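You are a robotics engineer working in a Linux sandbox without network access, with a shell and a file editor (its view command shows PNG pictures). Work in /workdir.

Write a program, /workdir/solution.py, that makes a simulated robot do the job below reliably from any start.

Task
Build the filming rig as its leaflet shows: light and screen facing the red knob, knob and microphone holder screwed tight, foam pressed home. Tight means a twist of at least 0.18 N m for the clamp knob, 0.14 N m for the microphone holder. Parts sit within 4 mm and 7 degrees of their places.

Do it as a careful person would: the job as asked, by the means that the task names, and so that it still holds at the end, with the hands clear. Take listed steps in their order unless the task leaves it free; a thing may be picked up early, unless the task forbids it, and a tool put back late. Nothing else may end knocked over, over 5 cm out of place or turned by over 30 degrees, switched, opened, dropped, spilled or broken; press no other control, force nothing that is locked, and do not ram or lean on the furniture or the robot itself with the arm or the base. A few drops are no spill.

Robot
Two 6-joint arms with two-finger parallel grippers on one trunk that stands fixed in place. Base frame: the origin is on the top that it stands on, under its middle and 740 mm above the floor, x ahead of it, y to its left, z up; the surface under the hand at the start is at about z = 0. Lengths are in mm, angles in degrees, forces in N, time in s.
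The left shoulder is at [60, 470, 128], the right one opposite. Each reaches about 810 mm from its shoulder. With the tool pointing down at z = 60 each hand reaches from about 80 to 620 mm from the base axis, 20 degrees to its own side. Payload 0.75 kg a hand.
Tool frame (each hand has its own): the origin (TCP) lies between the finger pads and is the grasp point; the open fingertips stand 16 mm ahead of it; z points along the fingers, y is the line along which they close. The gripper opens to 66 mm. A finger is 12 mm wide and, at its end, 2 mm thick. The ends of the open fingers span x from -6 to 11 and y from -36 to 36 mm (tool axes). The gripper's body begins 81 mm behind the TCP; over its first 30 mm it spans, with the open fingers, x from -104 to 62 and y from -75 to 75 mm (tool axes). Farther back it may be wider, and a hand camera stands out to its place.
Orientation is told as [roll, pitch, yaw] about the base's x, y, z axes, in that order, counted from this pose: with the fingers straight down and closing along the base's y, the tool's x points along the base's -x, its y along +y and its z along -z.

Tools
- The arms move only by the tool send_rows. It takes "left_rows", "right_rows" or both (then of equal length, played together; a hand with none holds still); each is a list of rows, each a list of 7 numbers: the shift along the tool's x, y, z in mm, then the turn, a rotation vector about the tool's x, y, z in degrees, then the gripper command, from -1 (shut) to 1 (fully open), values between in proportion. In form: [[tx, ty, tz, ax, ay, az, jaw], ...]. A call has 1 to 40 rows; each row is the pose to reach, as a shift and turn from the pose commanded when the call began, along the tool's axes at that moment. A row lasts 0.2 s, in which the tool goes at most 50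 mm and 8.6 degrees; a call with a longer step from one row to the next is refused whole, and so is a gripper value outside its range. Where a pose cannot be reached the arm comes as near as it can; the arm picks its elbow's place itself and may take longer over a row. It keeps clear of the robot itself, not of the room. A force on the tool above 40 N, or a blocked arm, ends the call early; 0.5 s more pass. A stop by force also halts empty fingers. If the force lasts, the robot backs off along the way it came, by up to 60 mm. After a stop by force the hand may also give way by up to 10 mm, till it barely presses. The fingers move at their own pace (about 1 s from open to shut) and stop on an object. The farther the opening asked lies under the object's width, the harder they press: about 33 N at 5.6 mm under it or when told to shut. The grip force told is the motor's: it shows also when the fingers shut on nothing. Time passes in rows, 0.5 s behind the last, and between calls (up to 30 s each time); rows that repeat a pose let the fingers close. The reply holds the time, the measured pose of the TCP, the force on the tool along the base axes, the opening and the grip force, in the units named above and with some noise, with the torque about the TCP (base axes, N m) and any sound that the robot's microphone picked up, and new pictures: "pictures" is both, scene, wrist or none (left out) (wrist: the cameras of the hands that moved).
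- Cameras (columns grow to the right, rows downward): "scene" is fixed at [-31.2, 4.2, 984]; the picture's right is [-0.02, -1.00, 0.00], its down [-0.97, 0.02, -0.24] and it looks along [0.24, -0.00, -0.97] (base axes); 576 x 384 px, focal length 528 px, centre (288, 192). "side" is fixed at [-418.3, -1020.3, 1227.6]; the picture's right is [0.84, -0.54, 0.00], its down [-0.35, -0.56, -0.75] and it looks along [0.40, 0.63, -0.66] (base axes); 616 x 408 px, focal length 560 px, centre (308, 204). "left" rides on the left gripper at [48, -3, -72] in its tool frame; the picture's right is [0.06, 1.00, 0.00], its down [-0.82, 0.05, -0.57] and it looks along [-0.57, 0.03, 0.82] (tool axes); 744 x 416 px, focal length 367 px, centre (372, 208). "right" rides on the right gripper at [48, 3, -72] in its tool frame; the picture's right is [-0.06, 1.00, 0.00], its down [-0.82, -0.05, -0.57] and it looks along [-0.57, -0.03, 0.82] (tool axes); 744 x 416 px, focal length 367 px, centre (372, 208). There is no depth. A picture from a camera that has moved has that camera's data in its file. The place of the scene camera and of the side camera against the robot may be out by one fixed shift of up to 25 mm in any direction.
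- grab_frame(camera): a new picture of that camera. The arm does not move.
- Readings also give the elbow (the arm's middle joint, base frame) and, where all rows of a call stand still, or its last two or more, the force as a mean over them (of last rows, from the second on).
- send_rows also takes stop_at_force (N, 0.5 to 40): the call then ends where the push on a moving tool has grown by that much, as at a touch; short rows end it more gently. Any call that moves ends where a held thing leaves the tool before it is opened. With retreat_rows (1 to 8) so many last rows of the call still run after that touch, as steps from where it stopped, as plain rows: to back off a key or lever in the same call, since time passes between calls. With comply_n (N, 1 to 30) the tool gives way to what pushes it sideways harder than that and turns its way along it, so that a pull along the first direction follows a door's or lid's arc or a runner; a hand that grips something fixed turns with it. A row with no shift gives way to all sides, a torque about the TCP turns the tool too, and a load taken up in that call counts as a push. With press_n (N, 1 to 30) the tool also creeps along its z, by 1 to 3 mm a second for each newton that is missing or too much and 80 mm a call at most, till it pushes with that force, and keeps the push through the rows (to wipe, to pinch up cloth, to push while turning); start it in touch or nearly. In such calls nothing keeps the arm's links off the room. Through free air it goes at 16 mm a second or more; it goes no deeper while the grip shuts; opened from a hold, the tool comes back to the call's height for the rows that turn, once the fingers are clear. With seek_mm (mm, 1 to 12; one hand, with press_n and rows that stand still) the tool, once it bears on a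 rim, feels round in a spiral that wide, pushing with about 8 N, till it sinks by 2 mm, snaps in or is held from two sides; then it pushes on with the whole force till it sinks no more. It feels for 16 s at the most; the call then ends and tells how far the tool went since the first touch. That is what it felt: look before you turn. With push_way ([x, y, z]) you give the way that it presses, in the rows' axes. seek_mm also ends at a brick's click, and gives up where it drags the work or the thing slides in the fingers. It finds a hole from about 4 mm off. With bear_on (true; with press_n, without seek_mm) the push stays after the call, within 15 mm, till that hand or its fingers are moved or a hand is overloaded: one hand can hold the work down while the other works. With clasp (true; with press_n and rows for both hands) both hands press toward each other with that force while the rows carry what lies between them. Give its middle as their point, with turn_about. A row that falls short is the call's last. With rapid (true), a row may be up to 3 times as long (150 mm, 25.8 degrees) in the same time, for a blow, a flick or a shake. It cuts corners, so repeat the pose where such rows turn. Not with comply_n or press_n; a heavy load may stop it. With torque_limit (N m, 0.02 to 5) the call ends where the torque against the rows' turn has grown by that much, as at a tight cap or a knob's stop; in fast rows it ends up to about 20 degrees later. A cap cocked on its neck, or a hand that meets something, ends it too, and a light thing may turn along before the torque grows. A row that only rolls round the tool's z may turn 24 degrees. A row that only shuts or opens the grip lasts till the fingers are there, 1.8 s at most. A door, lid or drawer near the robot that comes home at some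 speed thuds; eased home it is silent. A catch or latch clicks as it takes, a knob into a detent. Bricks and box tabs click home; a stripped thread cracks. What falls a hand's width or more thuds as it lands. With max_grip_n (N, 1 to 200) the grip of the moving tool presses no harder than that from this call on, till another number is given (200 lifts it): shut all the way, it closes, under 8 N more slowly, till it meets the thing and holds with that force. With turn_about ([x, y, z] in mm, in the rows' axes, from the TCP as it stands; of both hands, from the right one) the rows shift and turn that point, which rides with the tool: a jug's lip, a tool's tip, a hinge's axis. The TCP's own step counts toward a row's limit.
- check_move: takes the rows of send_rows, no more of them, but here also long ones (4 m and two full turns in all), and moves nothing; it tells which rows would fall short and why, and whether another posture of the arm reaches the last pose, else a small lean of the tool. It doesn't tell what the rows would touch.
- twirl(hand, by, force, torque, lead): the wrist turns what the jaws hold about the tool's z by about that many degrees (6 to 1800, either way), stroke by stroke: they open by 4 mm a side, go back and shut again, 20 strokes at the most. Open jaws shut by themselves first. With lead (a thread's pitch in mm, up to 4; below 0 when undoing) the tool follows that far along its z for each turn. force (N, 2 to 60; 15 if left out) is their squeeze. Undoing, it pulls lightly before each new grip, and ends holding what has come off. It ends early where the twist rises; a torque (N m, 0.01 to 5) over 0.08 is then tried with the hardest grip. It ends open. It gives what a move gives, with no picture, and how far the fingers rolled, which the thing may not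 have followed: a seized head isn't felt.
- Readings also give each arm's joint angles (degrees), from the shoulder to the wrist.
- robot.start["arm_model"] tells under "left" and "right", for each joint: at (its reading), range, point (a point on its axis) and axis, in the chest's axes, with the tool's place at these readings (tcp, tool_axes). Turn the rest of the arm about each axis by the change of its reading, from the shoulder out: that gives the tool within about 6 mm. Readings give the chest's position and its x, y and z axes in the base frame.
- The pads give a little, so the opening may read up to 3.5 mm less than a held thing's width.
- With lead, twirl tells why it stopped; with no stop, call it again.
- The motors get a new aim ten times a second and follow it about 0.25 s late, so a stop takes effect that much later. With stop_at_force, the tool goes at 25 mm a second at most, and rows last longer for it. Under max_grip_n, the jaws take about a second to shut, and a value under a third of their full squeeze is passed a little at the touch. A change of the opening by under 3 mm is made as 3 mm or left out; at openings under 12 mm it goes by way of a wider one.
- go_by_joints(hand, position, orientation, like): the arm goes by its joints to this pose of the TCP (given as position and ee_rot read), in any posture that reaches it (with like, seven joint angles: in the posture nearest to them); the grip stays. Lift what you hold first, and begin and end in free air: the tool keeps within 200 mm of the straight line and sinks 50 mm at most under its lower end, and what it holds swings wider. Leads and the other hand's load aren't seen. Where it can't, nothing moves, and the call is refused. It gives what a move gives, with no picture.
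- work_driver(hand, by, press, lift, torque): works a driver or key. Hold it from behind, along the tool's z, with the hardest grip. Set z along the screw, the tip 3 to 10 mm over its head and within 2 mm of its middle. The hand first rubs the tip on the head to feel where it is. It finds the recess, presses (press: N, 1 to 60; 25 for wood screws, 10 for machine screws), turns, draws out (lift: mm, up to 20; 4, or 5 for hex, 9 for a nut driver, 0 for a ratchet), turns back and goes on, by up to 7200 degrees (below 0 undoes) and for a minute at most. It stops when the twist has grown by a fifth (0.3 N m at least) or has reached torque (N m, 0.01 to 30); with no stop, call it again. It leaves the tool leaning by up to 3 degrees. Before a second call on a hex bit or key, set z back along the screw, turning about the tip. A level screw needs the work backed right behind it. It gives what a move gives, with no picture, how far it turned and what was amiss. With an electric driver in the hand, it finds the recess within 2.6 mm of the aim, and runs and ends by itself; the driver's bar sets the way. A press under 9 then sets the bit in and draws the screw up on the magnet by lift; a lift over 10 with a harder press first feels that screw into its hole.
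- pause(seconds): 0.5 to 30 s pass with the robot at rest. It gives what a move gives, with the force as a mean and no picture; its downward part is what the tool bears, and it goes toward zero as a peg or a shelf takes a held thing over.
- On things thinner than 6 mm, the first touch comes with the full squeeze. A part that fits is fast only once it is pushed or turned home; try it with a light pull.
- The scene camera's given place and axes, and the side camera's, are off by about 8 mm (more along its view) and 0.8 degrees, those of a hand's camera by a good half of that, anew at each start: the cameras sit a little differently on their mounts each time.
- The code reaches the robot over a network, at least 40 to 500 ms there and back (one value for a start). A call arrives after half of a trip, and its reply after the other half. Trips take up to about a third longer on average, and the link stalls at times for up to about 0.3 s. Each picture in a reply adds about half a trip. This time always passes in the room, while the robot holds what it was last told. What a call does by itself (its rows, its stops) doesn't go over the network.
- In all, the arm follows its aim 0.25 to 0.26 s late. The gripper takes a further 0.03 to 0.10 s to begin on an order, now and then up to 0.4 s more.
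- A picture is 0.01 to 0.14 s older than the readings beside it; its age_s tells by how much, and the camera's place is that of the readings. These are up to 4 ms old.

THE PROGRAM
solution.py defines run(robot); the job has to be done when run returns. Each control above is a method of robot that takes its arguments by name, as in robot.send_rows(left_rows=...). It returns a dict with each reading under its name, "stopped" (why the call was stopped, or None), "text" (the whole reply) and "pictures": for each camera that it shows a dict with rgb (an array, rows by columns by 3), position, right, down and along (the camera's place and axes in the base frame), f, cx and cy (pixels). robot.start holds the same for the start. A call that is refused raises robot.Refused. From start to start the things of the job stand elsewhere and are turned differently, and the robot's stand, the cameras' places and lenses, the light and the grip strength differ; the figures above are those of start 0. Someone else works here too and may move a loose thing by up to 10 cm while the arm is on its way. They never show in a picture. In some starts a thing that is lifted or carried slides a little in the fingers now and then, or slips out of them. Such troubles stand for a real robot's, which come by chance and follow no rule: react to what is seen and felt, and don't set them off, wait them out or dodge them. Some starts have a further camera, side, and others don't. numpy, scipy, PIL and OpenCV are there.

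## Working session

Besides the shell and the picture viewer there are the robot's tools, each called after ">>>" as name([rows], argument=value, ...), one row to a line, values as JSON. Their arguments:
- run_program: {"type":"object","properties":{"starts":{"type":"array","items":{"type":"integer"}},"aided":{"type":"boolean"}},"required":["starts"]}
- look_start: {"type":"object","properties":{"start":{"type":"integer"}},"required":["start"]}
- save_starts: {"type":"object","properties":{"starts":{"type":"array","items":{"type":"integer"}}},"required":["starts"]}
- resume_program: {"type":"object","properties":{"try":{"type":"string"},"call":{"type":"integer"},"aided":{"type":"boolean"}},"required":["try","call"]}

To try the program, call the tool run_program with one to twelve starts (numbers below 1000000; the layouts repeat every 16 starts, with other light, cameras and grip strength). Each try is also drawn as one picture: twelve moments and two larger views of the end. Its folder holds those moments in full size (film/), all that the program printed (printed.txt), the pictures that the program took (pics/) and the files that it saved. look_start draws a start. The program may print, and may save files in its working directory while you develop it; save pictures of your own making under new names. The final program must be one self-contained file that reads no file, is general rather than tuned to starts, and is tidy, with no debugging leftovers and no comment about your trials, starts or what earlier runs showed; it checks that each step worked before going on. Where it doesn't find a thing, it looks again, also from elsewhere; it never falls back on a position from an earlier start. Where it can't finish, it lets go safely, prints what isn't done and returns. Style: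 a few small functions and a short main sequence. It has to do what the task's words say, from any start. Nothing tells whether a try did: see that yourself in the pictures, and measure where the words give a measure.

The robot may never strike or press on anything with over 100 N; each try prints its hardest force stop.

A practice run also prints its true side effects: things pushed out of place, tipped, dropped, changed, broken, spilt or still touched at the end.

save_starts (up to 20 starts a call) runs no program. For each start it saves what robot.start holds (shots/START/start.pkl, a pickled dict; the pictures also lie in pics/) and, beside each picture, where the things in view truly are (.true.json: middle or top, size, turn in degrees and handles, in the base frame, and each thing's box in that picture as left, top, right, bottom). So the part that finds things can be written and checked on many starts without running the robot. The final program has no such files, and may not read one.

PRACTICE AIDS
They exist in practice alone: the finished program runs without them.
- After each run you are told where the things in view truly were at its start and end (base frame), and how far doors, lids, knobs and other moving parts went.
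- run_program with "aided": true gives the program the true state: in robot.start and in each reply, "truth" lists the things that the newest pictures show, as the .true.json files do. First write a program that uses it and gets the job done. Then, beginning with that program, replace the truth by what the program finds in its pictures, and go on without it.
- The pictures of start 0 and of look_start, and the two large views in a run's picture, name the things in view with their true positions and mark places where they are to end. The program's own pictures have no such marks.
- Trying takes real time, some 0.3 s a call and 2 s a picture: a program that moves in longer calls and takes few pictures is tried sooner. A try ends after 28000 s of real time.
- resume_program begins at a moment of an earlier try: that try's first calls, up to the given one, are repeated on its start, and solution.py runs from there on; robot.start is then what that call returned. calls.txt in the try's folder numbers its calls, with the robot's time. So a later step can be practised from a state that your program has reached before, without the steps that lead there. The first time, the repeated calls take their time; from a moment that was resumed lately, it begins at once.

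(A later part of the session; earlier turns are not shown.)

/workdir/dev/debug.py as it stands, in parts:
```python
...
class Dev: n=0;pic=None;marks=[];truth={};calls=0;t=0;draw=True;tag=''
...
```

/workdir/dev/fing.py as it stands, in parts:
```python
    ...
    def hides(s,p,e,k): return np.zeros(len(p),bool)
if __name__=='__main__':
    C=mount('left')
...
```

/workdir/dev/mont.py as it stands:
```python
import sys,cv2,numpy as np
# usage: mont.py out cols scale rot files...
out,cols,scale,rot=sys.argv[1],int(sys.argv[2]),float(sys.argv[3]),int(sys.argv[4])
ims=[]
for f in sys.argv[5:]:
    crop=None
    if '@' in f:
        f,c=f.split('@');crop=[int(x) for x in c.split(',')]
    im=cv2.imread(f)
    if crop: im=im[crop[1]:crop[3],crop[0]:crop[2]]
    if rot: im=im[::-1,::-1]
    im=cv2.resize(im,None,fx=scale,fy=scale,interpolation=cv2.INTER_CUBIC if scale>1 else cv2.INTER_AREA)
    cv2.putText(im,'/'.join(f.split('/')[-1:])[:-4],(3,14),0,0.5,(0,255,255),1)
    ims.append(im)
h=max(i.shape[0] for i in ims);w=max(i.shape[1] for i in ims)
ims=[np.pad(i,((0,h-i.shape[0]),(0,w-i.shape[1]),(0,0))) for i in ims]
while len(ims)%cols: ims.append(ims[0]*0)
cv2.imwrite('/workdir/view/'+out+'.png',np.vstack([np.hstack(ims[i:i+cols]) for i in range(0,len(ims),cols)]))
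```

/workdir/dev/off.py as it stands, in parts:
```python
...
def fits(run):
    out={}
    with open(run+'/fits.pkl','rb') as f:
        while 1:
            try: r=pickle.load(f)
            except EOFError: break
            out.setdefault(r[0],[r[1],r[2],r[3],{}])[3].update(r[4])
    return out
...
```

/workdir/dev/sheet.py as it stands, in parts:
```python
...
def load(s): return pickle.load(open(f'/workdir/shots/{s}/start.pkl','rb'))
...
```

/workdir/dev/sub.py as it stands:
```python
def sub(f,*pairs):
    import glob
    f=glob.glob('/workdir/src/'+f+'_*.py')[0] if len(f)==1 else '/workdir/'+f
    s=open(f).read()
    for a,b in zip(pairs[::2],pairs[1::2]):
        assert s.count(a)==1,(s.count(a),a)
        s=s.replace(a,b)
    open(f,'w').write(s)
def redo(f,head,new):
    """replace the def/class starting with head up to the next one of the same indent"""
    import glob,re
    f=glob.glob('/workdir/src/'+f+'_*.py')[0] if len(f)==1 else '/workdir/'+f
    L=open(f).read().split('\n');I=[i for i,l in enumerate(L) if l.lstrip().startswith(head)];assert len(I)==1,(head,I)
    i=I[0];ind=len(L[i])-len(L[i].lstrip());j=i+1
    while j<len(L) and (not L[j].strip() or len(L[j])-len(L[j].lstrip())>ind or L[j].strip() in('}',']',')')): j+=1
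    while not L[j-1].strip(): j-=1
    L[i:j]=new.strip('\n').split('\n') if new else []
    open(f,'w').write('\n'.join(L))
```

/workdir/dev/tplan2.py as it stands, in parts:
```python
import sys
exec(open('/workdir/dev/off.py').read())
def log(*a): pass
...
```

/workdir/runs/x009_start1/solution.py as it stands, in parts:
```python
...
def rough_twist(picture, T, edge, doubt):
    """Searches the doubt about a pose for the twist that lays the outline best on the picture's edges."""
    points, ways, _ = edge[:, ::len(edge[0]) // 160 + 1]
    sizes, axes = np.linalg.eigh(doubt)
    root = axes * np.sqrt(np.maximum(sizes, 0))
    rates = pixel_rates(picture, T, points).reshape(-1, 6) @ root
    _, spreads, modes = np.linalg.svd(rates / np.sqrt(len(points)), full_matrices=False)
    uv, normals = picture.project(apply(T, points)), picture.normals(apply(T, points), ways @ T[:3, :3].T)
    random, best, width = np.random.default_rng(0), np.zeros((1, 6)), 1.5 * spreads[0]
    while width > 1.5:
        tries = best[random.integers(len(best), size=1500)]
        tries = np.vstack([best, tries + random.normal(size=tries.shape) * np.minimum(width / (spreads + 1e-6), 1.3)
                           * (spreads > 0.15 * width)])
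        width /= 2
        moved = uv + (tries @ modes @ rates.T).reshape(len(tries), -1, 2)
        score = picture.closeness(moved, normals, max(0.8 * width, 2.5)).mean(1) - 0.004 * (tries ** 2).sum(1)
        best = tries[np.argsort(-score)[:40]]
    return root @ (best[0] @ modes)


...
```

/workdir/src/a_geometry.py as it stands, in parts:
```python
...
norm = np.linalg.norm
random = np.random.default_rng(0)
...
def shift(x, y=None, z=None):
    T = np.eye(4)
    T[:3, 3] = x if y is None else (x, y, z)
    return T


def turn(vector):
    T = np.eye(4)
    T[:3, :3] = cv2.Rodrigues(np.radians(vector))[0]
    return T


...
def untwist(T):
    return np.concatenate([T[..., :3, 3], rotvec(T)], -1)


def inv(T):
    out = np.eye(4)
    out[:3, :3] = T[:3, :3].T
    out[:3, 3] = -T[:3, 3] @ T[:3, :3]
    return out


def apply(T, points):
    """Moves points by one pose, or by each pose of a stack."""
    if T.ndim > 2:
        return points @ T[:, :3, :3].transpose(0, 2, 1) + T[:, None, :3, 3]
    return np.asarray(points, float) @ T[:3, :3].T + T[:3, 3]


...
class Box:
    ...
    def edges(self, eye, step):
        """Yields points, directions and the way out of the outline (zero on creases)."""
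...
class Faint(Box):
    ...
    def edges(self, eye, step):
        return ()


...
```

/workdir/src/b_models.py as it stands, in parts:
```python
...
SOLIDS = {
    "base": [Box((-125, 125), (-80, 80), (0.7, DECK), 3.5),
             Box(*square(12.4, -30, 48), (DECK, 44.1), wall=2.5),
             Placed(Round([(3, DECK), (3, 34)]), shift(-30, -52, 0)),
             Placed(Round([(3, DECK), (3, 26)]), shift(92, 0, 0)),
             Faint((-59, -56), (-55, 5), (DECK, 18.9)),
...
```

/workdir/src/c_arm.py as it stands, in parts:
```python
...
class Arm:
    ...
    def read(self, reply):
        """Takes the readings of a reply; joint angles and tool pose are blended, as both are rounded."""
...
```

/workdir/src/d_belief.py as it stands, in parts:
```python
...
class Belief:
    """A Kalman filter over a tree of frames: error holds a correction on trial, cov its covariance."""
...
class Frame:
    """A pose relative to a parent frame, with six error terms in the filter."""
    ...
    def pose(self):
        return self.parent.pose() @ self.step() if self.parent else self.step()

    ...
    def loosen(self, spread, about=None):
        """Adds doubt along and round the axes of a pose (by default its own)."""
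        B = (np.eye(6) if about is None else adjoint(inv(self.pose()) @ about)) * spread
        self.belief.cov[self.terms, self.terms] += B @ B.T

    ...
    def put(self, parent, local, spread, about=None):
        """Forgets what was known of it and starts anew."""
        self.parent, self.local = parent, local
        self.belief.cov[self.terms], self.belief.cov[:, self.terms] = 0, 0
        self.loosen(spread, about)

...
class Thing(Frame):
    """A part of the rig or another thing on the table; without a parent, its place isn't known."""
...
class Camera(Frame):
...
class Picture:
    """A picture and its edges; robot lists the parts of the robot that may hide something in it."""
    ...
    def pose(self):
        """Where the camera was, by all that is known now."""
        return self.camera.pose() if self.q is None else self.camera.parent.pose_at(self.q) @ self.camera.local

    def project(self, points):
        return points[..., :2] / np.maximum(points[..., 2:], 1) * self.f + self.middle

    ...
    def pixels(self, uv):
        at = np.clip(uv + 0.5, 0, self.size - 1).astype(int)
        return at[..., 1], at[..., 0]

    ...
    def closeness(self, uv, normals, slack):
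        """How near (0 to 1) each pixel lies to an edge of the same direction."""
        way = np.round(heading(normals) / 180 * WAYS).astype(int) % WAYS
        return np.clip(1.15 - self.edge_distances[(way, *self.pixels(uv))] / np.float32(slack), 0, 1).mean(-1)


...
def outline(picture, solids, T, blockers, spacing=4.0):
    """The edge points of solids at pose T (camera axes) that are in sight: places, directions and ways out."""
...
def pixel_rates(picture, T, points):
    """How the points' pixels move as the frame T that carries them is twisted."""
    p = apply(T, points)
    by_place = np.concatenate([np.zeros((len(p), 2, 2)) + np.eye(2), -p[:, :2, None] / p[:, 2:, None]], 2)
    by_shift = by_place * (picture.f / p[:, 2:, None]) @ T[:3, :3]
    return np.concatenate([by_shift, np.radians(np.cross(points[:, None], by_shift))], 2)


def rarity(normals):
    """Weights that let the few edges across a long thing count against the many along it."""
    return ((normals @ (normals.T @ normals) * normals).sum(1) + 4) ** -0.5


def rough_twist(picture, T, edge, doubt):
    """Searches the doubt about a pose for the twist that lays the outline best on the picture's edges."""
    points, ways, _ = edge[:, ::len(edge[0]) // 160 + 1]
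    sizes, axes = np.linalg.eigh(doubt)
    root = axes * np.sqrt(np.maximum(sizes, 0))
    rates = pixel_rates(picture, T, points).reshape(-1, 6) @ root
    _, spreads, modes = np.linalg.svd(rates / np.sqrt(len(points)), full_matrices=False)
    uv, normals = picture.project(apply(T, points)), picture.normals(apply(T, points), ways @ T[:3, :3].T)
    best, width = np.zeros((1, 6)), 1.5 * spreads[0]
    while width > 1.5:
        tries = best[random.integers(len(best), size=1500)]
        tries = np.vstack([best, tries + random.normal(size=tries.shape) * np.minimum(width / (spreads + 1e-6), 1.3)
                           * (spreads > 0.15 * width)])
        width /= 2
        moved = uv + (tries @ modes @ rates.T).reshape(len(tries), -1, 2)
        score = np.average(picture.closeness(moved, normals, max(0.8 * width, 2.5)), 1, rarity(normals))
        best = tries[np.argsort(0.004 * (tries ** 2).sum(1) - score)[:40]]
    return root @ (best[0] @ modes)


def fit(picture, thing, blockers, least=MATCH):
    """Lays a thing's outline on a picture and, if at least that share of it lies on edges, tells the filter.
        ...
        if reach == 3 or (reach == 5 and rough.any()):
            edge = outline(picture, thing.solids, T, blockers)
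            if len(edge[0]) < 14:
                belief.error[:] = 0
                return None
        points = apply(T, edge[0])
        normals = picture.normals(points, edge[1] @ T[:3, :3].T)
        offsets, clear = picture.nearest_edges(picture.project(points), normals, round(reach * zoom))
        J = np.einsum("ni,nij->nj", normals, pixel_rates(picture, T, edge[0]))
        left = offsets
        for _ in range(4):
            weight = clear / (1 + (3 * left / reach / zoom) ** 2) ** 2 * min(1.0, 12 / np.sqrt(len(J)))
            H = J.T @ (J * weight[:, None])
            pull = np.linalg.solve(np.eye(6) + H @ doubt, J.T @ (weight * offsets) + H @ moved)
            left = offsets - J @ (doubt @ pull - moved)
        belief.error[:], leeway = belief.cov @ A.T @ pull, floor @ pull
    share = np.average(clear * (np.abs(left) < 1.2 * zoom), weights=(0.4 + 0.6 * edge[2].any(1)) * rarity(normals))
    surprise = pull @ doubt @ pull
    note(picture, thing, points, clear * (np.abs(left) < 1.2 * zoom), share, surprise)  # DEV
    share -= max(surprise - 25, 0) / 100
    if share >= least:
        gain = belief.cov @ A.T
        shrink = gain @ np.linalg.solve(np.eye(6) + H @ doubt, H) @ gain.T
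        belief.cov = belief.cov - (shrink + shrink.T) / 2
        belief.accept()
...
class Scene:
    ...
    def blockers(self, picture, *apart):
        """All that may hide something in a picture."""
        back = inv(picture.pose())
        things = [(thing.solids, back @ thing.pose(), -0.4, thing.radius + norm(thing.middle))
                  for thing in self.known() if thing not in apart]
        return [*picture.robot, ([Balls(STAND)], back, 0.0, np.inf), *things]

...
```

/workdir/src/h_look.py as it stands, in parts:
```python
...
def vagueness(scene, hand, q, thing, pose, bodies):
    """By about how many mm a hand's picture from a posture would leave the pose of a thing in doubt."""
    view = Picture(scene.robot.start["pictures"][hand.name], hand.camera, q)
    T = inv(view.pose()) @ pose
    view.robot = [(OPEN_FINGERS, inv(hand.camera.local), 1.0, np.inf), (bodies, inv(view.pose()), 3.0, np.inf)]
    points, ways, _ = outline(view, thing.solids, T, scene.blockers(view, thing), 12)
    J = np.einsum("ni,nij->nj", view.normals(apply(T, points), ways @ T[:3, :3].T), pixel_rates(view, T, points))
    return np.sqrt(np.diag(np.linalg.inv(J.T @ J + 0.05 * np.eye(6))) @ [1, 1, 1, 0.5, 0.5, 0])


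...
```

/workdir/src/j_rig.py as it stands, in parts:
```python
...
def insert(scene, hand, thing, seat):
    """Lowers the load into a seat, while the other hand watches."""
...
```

View /workdir/view/a.png

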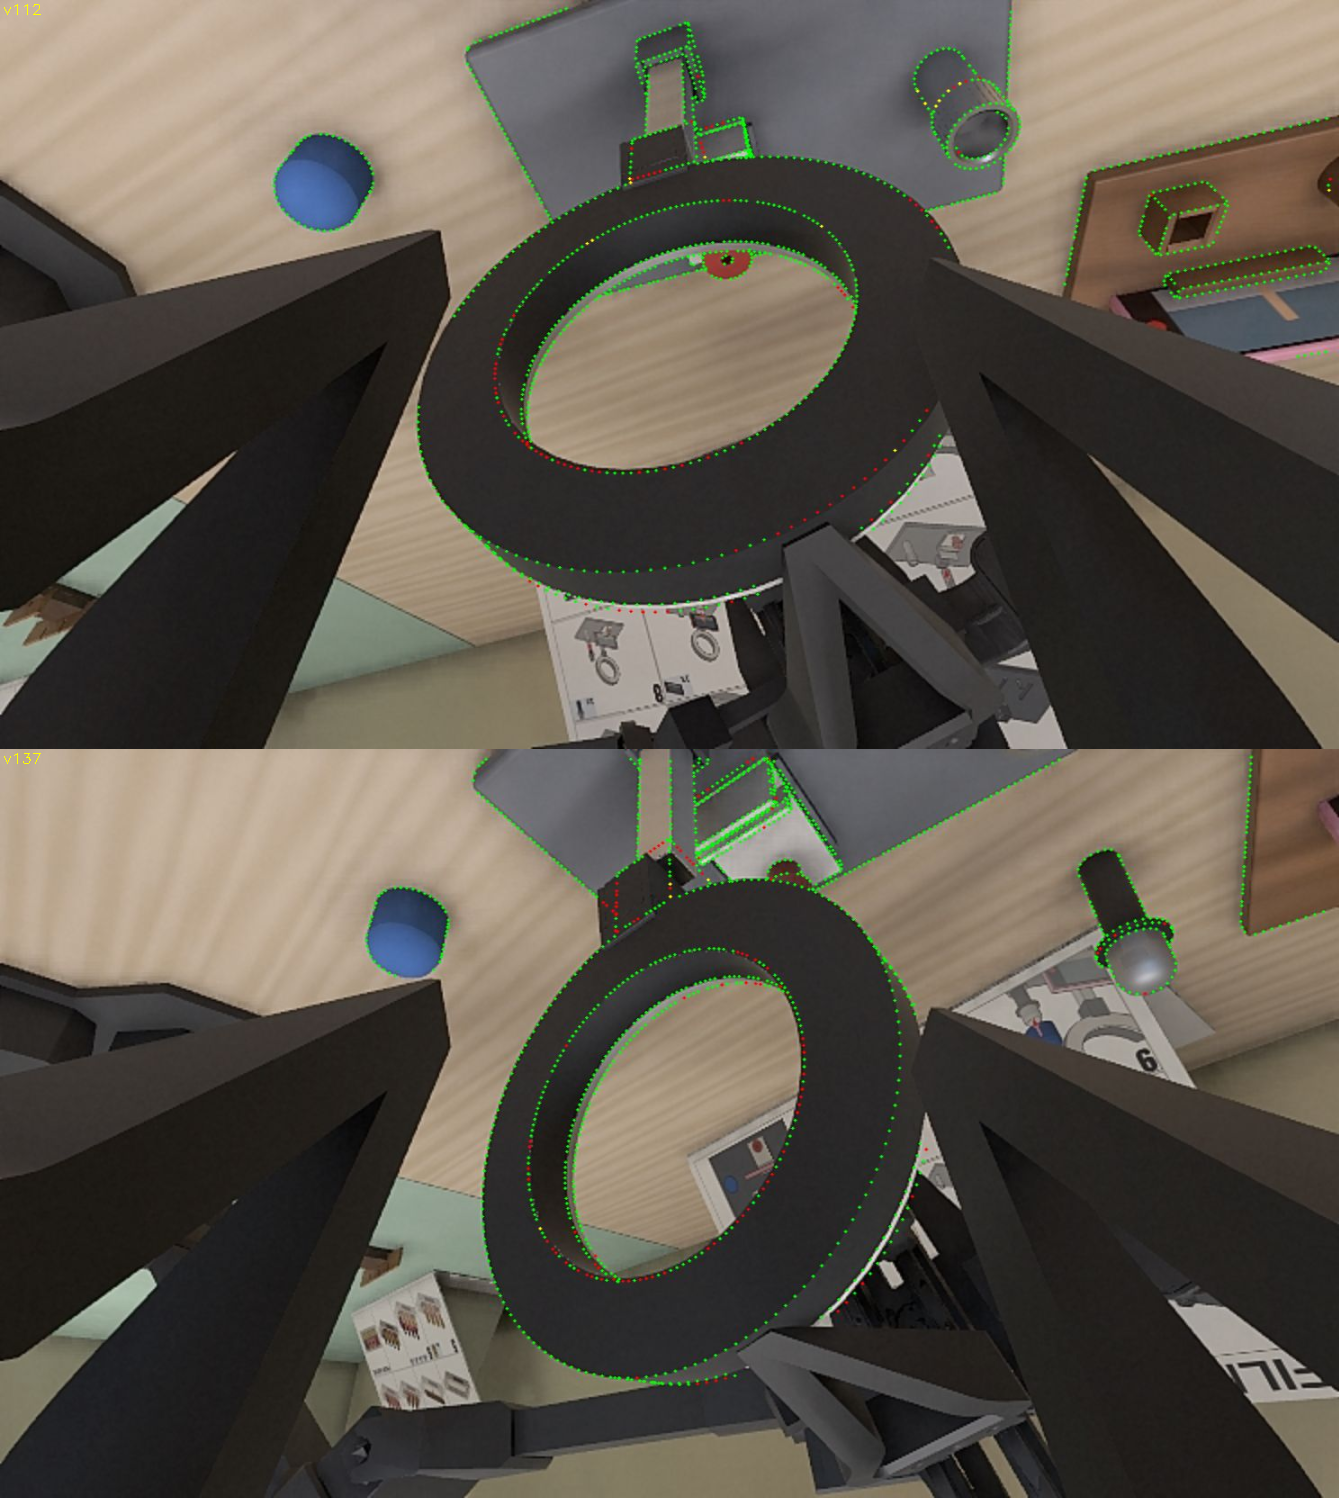

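```bash
cd /workdir && cat dev/off.py; python dev/mont.py a 2 0.5 0 runs/033_start28/v104.jpg runs/033_start28/v105.jpg runs/033_start28/v106.jpg runs/033_start28/v107.jpg; for r in runs/031_start* runs/025_start*; do echo $r; sed -n '/CHECKPOINT ring/,/RESULT ring/p' $r/printed.txt | grep "leg \|lowered" | cut -c1-150; done
```

```text
# offline helpers: rebuild survey pictures with calibrated cameras
import glob
exec(''.join(open(f).read() for f in sorted(glob.glob('/workdir/src/[a-z]_*.py'))+['/workdir/dev/debug.py']))
SURVEYS=sorted(glob.glob('/workdir/runs/00[89]_start*'),key=lambda f:int(f.split('start')[1]))
def survey(path):
    D=pickle.load(open(path+'/tape.pkl','rb'))
    class R: start=D['start']
    sc=Scene(R);shots=[o['pictures'][kw['camera']] for k,kw,o in D['tape'] if k=='grab_frame'][1:]
    nf=len(sc.cameras);n=(len(shots)-nf-4)//2;shots=shots[:nf]+shots[nf+2:nf+2+n]+shots[nf+4+n:]
    def views():
        for shot,v in zip(shots,D['views']):
            for h,q,g in zip(sc.hands,v['qs'],v['gs']): h.arm.q,h.arm.gap=q,g
            cam=[c for c in sc.cameras+[h.camera for h in sc.hands] if c.name==v['name']][0]
            R.grab_frame=lambda camera: dict(pictures={camera:shot})
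            p=sc.take(cam)
            if cam.parent is sc.table: cam.local=v['C']
            else:
                fit(p,cam.parent,[]);Dev.pics={};m=cam.parent.parent;m.local=v['C']@inv(cam.pose())@m.local
            p=sc.take(cam);p.pose=lambda C=v['C']:C
            yield p
    return sc,D,views()
def layout(s):
    class R: start=pickle.load(open(f'/workdir/shots/{s}/start.pkl','rb'))
    sc=Scene(R);Dev.truth={}
    for f in glob.glob(f'/workdir/shots/{s}/pics/*.true.json'):
        for t in json.load(open(f))['things']:
            if t['name'] in TRUE: Dev.truth[TRUE[t['name']]]=t
    Dev.truth.setdefault('board',dict(Dev.truth['phone'],foot_top_z=[0,0]))
    if s==14: Dev.truth['microphone']['yaw']+=90
    for n,t in sc.things.items(): t.put(sc.table,true_pose(t),np.zeros(6))
    return sc
def describe(l):
    G=l.grasp.pose;return '%s %s z%s y%s'%(l.hand.name[0],G[:3,3].round(),G[:3,2].round(1),G[:3,1].round(1))
from PIL import Image
def fits(run):
    out={}
    with open(run+'/fits.pkl','rb') as f:
        while 1:
            try: r=pickle.load(f)
            except EOFError: break
            out.setdefault(r[0],[r[1],r[2],r[3],{}])[3].update(r[4])
    return out
def pic(run,rec):
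    for f in sorted(glob.glob(run+'/pics/*_%s.png'%rec[0]))[::-1]:
        im=np.array(Image.open(f).convert('RGB'))
        if abs(im.sum(dtype=float)-rec[1])<50: return im
runs/031_start10
[406 974s] leg left [ -6.48   0.   162.05 169.14   0.    61.56] [291.73 -72.18  88.3 ]
[442 1055s] lowered [-0.66 -1.37  1.23 -0.07 -0.01 -0.14] in hand [-89.21   0.82 135.28 171.03  -0.05  55.17]
runs/031_start11
[354 817s] leg left [ -3.    0.  165.5 180.    0.    0. ] [495.45 218.41  18.  ]
[393 888s] lowered [0.53 0.12 0.19 0.1  0.16 0.13] in hand [  3.77   0.54 166.37 179.82   0.31  -0.67]
[395 893s] leg left [  0.77  10.89 159.    89.   -15.69 -15.69] [230.26 -41.11  88.3 ]
[432 967s] lowered [ 0.63 -0.45  0.76 -0.21  0.   -0.23] in hand [   4.26 -158.99    8.14  -88.78   16.41   16.71]
runs/031_start14
[403 907s] leg left [   7.13    0.    159.65   -0.   -120.     -0.  ] [161.52  36.6   88.3 ]
[443 988s] lowered [0.78 0.44 0.19 0.27 0.14 0.36] in hand [-135.2    -0.37   86.99   -0.24  120.1     0.08]
runs/031_start5
[344 876s] leg left [ -5.04   0.   164.08 177.27   0.    31.26] [232.49   9.47  88.3 ]
[380 964s] lowered [ 0.07 -0.16  1.08  0.1  -0.07 -0.28] in hand [-50.13   0.6  155.42 177.15  -0.36  31.03]
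runs/031_start6
[375 856s] leg left [ -1.88   0.   165.91   0.   140.     0.  ] [217.72 -52.8   88.3 ]
[410 921s] lowered [-0.2  -0.82  1.18  0.05 -0.18 -0.02] in hand [ 105.7     0.42  129.77    0.05 -139.84    0.12]
runs/031_start7
[487 1012s] leg left [  3.   -10.5  159.     0.   127.28 127.28] [261.99 -82.63  88.3 ]
[528 1094s] lowered [-0.81  1.09  1.29  0.86 -0.37  0.59] in hand [   2.04 -158.84   10.11   -0.24  126.5   127.23]
[532 1101s] leg right [   5.04    0.    164.08   -0.   -160.     -0.  ] [262.14 -84.17  88.3 ]
[570 1176s] lowered [ 0.87  0.27  0.61 -0.07  0.34  0.23] in hand [-51.56  -0.93 155.43   0.17 160.44   0.52]
runs/031_start8
[372 834s] leg left [ -1.88   0.   165.91   0.   140.     0.  ] [175.31  -5.58  88.3 ]
[407 900s] lowered [-2.1   0.96  1.15 -0.22  0.33 -0.09] in hand [ 105.37   -1.19  127.55   -0.37 -140.53   -0.47]
runs/031_start9
[361 826s] leg left [ -6.48   0.   162.05 169.14   0.    61.56] [407.65   6.33  88.3 ]
[397 893s] lowered [ 0.17 -0.01  0.72 -0.04  0.04 -0.24] in hand [ -98.15   -0.31  129.52 -169.25    0.1   -60.77]
runs/025_start1
[379 852s] leg left [ -1.88   0.   165.91   0.   140.     0.  ] [365.81   3.03  88.3 ]
[420 925s] lowered [-0.35  1.13 -0.3   0.18 -0.15  0.03] in hand [ 103.07    2.52  128.21    0.45 -140.66    0.99]
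runs/025_start2
[368 873s] leg left [  0.6    0.   166.13   0.   160.     0.  ] [187.47   5.86  88.3 ]
[402 934s] lowered [ 1.01  2.5   2.04  0.19 -0.26  0.3 ] in hand [  56.16   -0.14  155.04   -0.03 -160.5    -0.02]
runs/025_start3
[399 909s] leg left [-27.99   0.   155.97 155.88   0.    90.  ] [240.     0.   244.85]
[412 944s] leg right [  0.77  10.89 159.    89.   -15.69 -15.69] [331.38 -81.81  88.3 ]
[454 1031s] lowered [-0.75  0.16  0.88  0.25 -0.15  0.28] in hand [   1.57 -158.62    7.64  -89.52   17.29   14.5 ]
runs/025_start4
[440 959s] leg left [ -3.  -10.5 159.  -90.   -0.   -0. ] [361.05 -42.22  88.3 ]
[481 1056s] lowered [-0.97 -0.06  0.72 -0.16 -0.11  0.15] in hand [  3.91 159.24   9.46  89.37  -1.44   0.39]
```

View /workdir/view/a.png

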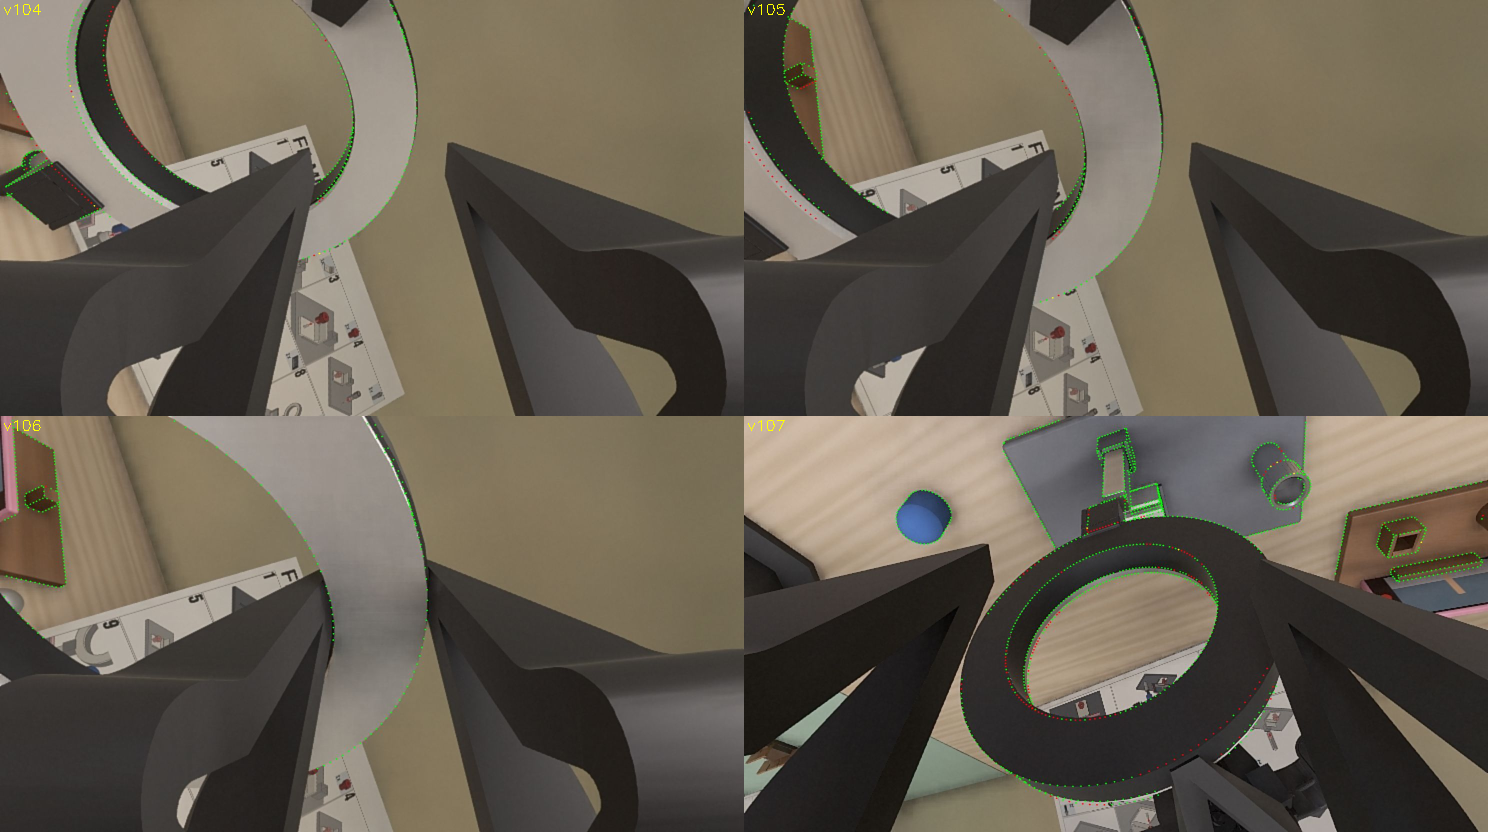

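```bash
cd /workdir && rm -rf src_bak2 && cp -r src src_bak2 && cat > dev/tring.py <<'EOF'
exec(open('/workdir/dev/off.py').read())
import sys
Dev.draw=False
def cases():
    if os.path.exists('/tmp/cases.pkl'): return pickle.load(open('/tmp/cases.pkl','rb'))
    out=[]
    for run in sorted(glob.glob('/workdir/runs/031_*')+glob.glob('/workdir/runs/033_*')):
        F=fits(run);sums={}
        for f in glob.glob(run+'/pics/*.png'):
            if 'left' in f or 'right' in f: sums[f]=np.array(Image.open(f).convert('RGB')).sum(dtype=float)
        fs=list(sums);S=np.array([sums[f] for f in fs])
        for n,rec in F.items():
            if '033' in run and 160<n: continue
            i=np.abs(S-rec[1]).argmin()
            if abs(S[i]-rec[1])<50: out.append((run,n,rec,fs[i]))
    pickle.dump(out,open('/tmp/cases.pkl','wb'));return out
def setup(rec,f,name):
    B=Belief();table=Frame(B,None,np.eye(4));cam=Camera(rec[0],B,table,np.eye(4));th=Thing(B,name)
    P=Picture(dict(f=rec[2],cx=372,cy=208,rgb=np.array(Image.open(f).convert('RGB'))),cam,None)
    uv=rec[3][name][0];mask=np.zeros((416,744),np.uint8)
    for a in uv: cv2.circle(mask,tuple(int(x) for x in a),22,1,-1)
    class Mask:
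        def hides(s,p,eye,skin): return mask[P.pixels(P.project(p))]==0
    bl=[([Mask()],np.eye(4),0,np.inf)]+[(SOLIDS[k],v[4],-0.4,np.inf) for k,v in rec[3].items() if k!=name and k in SOLIDS]
    return B,table,th,P,bl
if __name__=='__main__':
    rng=np.random.default_rng(1);last=None
    for run,n,rec,f in cases():
        if 'ring' not in rec[3]: continue
        uv,g,s,su,T=rec[3]['ring']
        if len(uv)<250: continue
        B,table,th,P,bl=setup(rec,f,'ring');res=[]
        sock=P.project(apply(T,Z*10));ns=(norm(uv-sock,axis=1)<17*P.f/T[2,3]).sum()
        if ns<8: continue
        for a in (-4,0,4):
            C=shift(98*Z);th.put(table,T@C@turn(Y*a)@inv(C),(0.7,0.7,0.7,.3,.3,.3),T@C);th.loosen((0,0,0,0,3,0),T@C)
            sh=fit(P,th,bl);Dev.pics={};res.append('%5.1f(%.2f)'%(untwist(inv(T)@th.pose())[4],sh))
        if run!=last: print(run[-12:]);last=run;k=0
        k+=1
        if k%2 and k<16: print('  ',n,ns,*res)
EOF
time python dev/tring.py > /tmp/old.txt; python - <<'EOF'
import sys;sys.path.insert(0,'/workdir/dev')
from sub import *
redo('d','def rarity(','''
def leverage(J):
    """Weights that let the few edge points which tell of some movement count against the many that don't."""
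    H = J.T @ J
    return np.sqrt((J @ np.linalg.inv(H + 4 * np.trace(H[:3, :3]) / len(J) * np.eye(6)) * J).sum(1))
''')
sub('d','''    points, ways, _ = edge[:, ::len(edge[0]) // 160 + 1]
''','''    total = np.cumsum(leverage(edge_rates(picture, T, edge)))
    points, ways, _ = edge[:, np.searchsorted(total, np.linspace(0, total[-1], min(len(total), 160)))]
''','''np.average(picture.closeness(moved, normals, max(0.8 * width, 2.5)), 1, rarity(normals))''','''picture.closeness(moved, normals, max(0.8 * width, 2.5)).mean(1)''',
'''        J = np.einsum("ni,nij->nj", normals, pixel_rates(picture, T, edge[0]))
        left = offsets
''','''        J, left = edge_rates(picture, T, edge), offsets
''','* rarity(normals))','* leverage(J))',
'''def leverage(J):''','''def edge_rates(picture, T, edge):
    """The same for the points of an outline, across their edges."""
    normals = picture.normals(apply(T, edge[0]), edge[1] @ T[:3, :3].T)
    return np.einsum("ni,nij->nj", normals, pixel_rates(picture, T, edge[0]))


def leverage(J):''')
sub('h','''    points, ways, _ = outline(view, thing.solids, T, scene.blockers(view, thing), 12)
    J = np.einsum("ni,nij->nj", view.normals(apply(T, points), ways @ T[:3, :3].T), pixel_rates(view, T, points))
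''','''    J = edge_rates(view, T, outline(view, thing.solids, T, scene.blockers(view, thing), 12))
''')
EOF
time python dev/tring.py > /tmp/new.txt; paste /tmp/old.txt /tmp/new.txt
```

```text
/031_start10	/031_start10
   7 61  -1.9(0.93)   0.0(0.94)   4.1(0.91)	   7 61  -4.3(0.93)  -0.0(0.93)   4.1(0.91)
   9 36  -0.9(0.89)   0.4(0.92)   0.7(0.93)	   9 36  -3.0(0.92)   0.4(0.93)   0.6(0.93)
   82 28  -1.4(0.93)   0.2(0.96)   0.5(0.95)	   82 28  -1.5(0.95)   0.2(0.96)   0.6(0.96)
   100 41   0.0(0.83)  -0.1(0.84)   0.1(0.83)	   100 41   0.1(0.84)  -0.1(0.87)   0.1(0.84)
   104 31   0.3(0.84)   0.2(0.89)   0.3(0.85)	   104 31   0.2(0.86)   0.2(0.89)   0.3(0.85)
   116 47   0.2(0.97)  -0.0(0.94)   0.3(0.97)	   116 47   0.2(0.96)  -0.1(0.95)   0.0(0.95)
   161 42  -0.1(0.76)   0.0(0.85)  -0.0(0.76)	   161 42  -0.1(0.75)   0.0(0.84)  -0.1(0.75)
/031_start11	/031_start11
   7 25  -0.0(0.90)  -0.0(0.90)   0.0(0.90)	   7 25  -0.0(0.90)  -0.0(0.89)   0.0(0.90)
   12 18  -5.6(0.91)   0.1(0.92)   4.3(0.92)	   12 18  -7.9(0.90)   0.1(0.89)   2.1(0.89)
   62 15   0.2(0.89)   0.5(0.89)   0.7(0.89)	   62 15   0.2(0.90)   0.5(0.90)   0.7(0.90)
   68 15   0.0(0.87)   0.2(0.87)   0.5(0.87)	   68 15  -0.0(0.86)   0.2(0.86)   0.5(0.86)
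   95 50  -0.2(0.92)  -0.1(0.92)  -0.0(0.93)	   95 50  -0.2(0.93)  -0.1(0.92)  -0.0(0.93)
   99 48  -0.1(0.93)   0.0(0.94)   0.2(0.93)	   99 48  -0.1(0.93)   0.0(0.94)   0.2(0.94)
   106 44  -0.0(0.93)  -0.0(0.93)   0.0(0.93)	   106 44  -0.0(0.93)  -0.0(0.94)   0.0(0.93)
   109 42  -5.8(0.87)  -0.1(0.94)  -0.0(0.95)	   109 42  -0.1(0.95)  -0.1(0.95)  -0.0(0.95)
/031_start14	/031_start14
   8 11  -3.7(0.94)   0.2(0.96)   5.3(0.95)	   8 11  -3.8(0.93)   0.2(0.95)   1.2(0.95)
   58 23  -0.1(0.96)   0.3(0.97)   0.7(0.96)	   58 23  -0.2(0.97)   0.2(0.97)   0.8(0.96)
   61 25  -0.9(0.95)  -0.2(0.96)   0.4(0.96)	   61 25  -0.9(0.95)  -0.3(0.96)   0.4(0.96)
   65 24  -0.5(0.95)   0.2(0.96)   0.7(0.95)	   65 24  -0.4(0.96)   0.2(0.96)   0.7(0.95)
   96 40  -0.0(0.86)   0.1(0.84)   0.1(0.79)	   96 40   0.1(0.80)   0.1(0.84)  -0.0(0.86)
   99 31   0.0(0.74)   0.0(0.87)   0.2(0.82)	   99 31  -0.0(0.74)   0.0(0.87)   0.4(0.82)
   103 30  -4.9(0.80)   0.0(0.83)   0.1(0.84)	   103 30   0.0(0.84)   0.1(0.85)   0.0(0.84)
   113 19  -0.0(0.95)   0.0(0.95)   0.1(0.94)	   113 19  -3.2(0.89)  -0.3(0.94)   0.1(0.95)
s/031_start5	s/031_start5
   7 23  -3.9(0.95)   0.1(0.95)   2.7(0.92)	   7 23  -0.0(0.95)   0.1(0.95)   4.1(0.93)
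   12 15  -0.2(0.87)   0.3(0.88)   5.7(0.85)	   12 15  -2.6(0.86)   0.3(0.87)   1.5(0.84)
   93 33   0.0(0.87)   0.0(0.85)   0.1(0.86)	   93 33   0.1(0.87)   0.0(0.85)   0.1(0.87)
   97 30   0.1(0.84)   0.1(0.85)   2.8(0.80)	   97 30   0.1(0.85)   0.1(0.85)   0.1(0.85)
   105 15  -6.8(0.80)  -0.3(0.80)  -0.1(0.80)	   105 15  -6.8(0.80)  -0.3(0.80)  -0.0(0.80)
   108 71  -0.1(0.58)  -0.1(0.57)  -0.1(0.57)	   108 71  -0.1(0.60)  -0.1(0.60)  -0.1(0.60)
   111 67  -0.0(0.62)  -0.0(0.61)  -0.0(0.61)	   111 67  -0.0(0.64)  -0.0(0.64)  -0.0(0.63)
   115 67  -0.0(0.66)  -0.0(0.66)   0.0(0.65)	   115 67  -0.0(0.66)  -0.0(0.66)   0.0(0.66)
s/031_start6	s/031_start6
   7 31  -0.1(0.99)   0.0(0.99)   0.1(0.99)	   7 31  -0.1(0.99)   0.0(0.99)   0.1(0.99)
   12 21   0.1(0.97)   0.3(0.97)   0.4(0.97)	   12 21   0.1(0.97)   0.2(0.97)   0.4(0.97)
   96 33   0.0(0.87)  -0.0(0.93)   0.0(0.92)	   96 33  -0.0(0.93)   0.0(0.87)   0.0(0.93)
   99 29  -0.0(0.89)  -0.0(0.89)   0.1(0.84)	   99 29   0.1(0.84)  -0.0(0.88)   0.1(0.86)
   104 24   0.0(0.88)   0.0(0.89)   3.0(0.82)	   104 24   0.1(0.85)   0.0(0.88)   0.1(0.86)
   143 23  -0.3(0.81)  -0.3(0.80)  -0.3(0.80)	   143 23  -0.3(0.81)  -0.3(0.79)  -0.3(0.79)
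   146 23  -0.3(0.83)  -0.3(0.83)  -0.2(0.82)	   146 23  -0.3(0.82)  -0.3(0.82)  -0.2(0.82)
   150 27  -0.2(0.81)  -0.2(0.81)  -0.2(0.81)	   150 27  -0.2(0.80)  -0.2(0.80)  -0.2(0.81)
s/031_start7	s/031_start7
   7 32  -0.1(0.98)  -0.1(0.98)   0.0(0.98)	   7 32  -0.1(0.98)  -0.1(0.98)   0.0(0.98)
   12 17  -0.2(0.85)  -0.1(0.85)   0.1(0.86)	   12 17  -0.3(0.84)  -0.1(0.84)   0.1(0.85)
   104 38  -6.1(0.76)   0.1(0.82)   0.1(0.82)	   104 38   0.0(0.82)   0.1(0.81)   0.1(0.82)
   108 29  -2.4(0.75)  -0.1(0.79)  -0.1(0.79)	   108 29  -0.1(0.79)  -0.1(0.79)  -0.0(0.79)
   115 35  -0.1(0.89)  -0.0(0.89)  -0.0(0.89)	   115 35  -0.1(0.91)  -0.0(0.89)  -0.0(0.89)
   118 31  -0.0(0.86)   0.0(0.87)  -0.0(0.86)	   118 31  -0.0(0.87)  -0.0(0.88)   0.0(0.88)
   122 31  -0.0(0.86)   0.0(0.85)   0.0(0.85)	   122 31  -0.0(0.87)   0.0(0.87)   0.0(0.87)
   138 52  -0.1(0.70)  -0.1(0.70)  -0.0(0.71)	   138 52  -0.1(0.71)  -0.1(0.71)  -0.0(0.71)
s/031_start8	s/031_start8
   7 38  -0.1(0.93)   0.0(0.93)   0.1(0.93)	   7 38  -0.1(0.93)   0.0(0.93)   0.1(0.93)
   9 38  -0.2(0.97)   0.1(0.97)   3.1(0.95)	   9 38  -0.2(0.97)   0.1(0.97)   0.3(0.97)
   75 31  -2.4(0.94)   0.1(0.97)   0.4(0.99)	   75 31  -2.1(0.96)   0.1(0.97)   0.5(0.98)
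   93 38  -6.0(0.81)   0.0(0.87)   0.1(0.86)	   93 38   0.1(0.86)   0.0(0.87)   0.1(0.87)
   97 34   0.2(0.83)   0.1(0.93)   0.2(0.82)	   97 34   0.2(0.83)   0.1(0.93)   0.2(0.85)
   101 35  -0.0(0.81)  -0.0(0.83)   2.7(0.79)	   101 35  -0.0(0.81)  -0.0(0.82)   0.0(0.81)
   107 38  -3.0(0.95)  -0.1(0.95)   0.1(0.93)	   107 38  -4.7(0.94)  -0.3(0.95)   0.1(0.95)
   109 47  -0.1(0.75)  -0.1(0.77)  -0.0(0.75)	   109 47  -0.1(0.74)  -0.1(0.82)  -0.0(0.75)
s/031_start9	s/031_start9
   7 22  -3.1(0.93)  -0.0(0.97)   0.0(0.97)	   7 22  -0.0(0.97)  -0.0(0.97)   0.0(0.97)
   12 14  -4.2(0.87)   0.0(0.88)   2.0(0.88)	   12 14  -4.0(0.85)   0.0(0.88)   0.3(0.87)
   95 42  -0.0(0.79)  -0.0(0.79)  -0.0(0.77)	   95 42  -0.0(0.77)  -0.0(0.76)  -0.0(0.76)
   99 33  -0.2(0.80)  -0.2(0.81)   0.2(0.87)	   99 33   0.1(0.85)  -0.2(0.80)   0.2(0.85)
   109 30   0.3(0.87)   0.3(0.86)   0.2(0.88)	   109 30   0.0(0.90)   0.2(0.91)   0.1(0.82)
   113 28  -3.7(0.82)   0.2(0.88)   0.3(0.88)	   113 28   0.2(0.82)   0.0(0.90)   0.3(0.80)
   118 55  -0.0(0.82)   0.1(0.88)   0.0(0.83)	   118 55   0.1(0.79)   0.1(0.83)   0.1(0.80)
   137 18  -0.1(0.82)  -0.0(0.82)   1.9(0.84)	   137 18  -0.1(0.81)  -0.0(0.82)   1.9(0.82)
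/033_start28	/033_start28
   7 22   0.0(0.93)   0.0(0.93)   0.1(0.93)	   7 22   0.0(0.92)   0.0(0.91)   0.1(0.92)
   104 33  -0.1(0.82)  -0.1(0.82)  -0.0(0.83)	   104 33  -0.1(0.84)  -0.2(0.85)  -0.0(0.85)
   108 40  -4.7(0.72)  -0.2(0.75)   3.0(0.80)	   108 40  -1.4(0.77)   3.0(0.80)   3.0(0.78)
   112 43  -0.0(0.84)   2.8(0.85)   2.8(0.85)	   112 43   0.2(0.80)   2.9(0.84)   2.9(0.84)
   116 41  -5.4(0.79)   2.8(0.83)   3.0(0.82)	   116 41 -10.3(0.74)   3.2(0.82)   2.9(0.80)
   120 42  -3.6(0.76)   4.2(0.84)   4.2(0.83)	   120 42  -5.8(0.76)   4.2(0.86)   4.2(0.85)
   124 43  -3.2(0.77)   3.1(0.80)   4.5(0.79)	   124 43  -3.2(0.75)   0.5(0.77)   4.5(0.80)
   128 41  -6.1(0.76)   0.6(0.77)   4.8(0.79)	   128 41   0.1(0.75)   0.2(0.72)   4.8(0.79)
real	1m34.341s
user	2m27.590s
sys	0m2.602s

real	1m9.785s
user	2m5.953s
sys	0m0.806s
```

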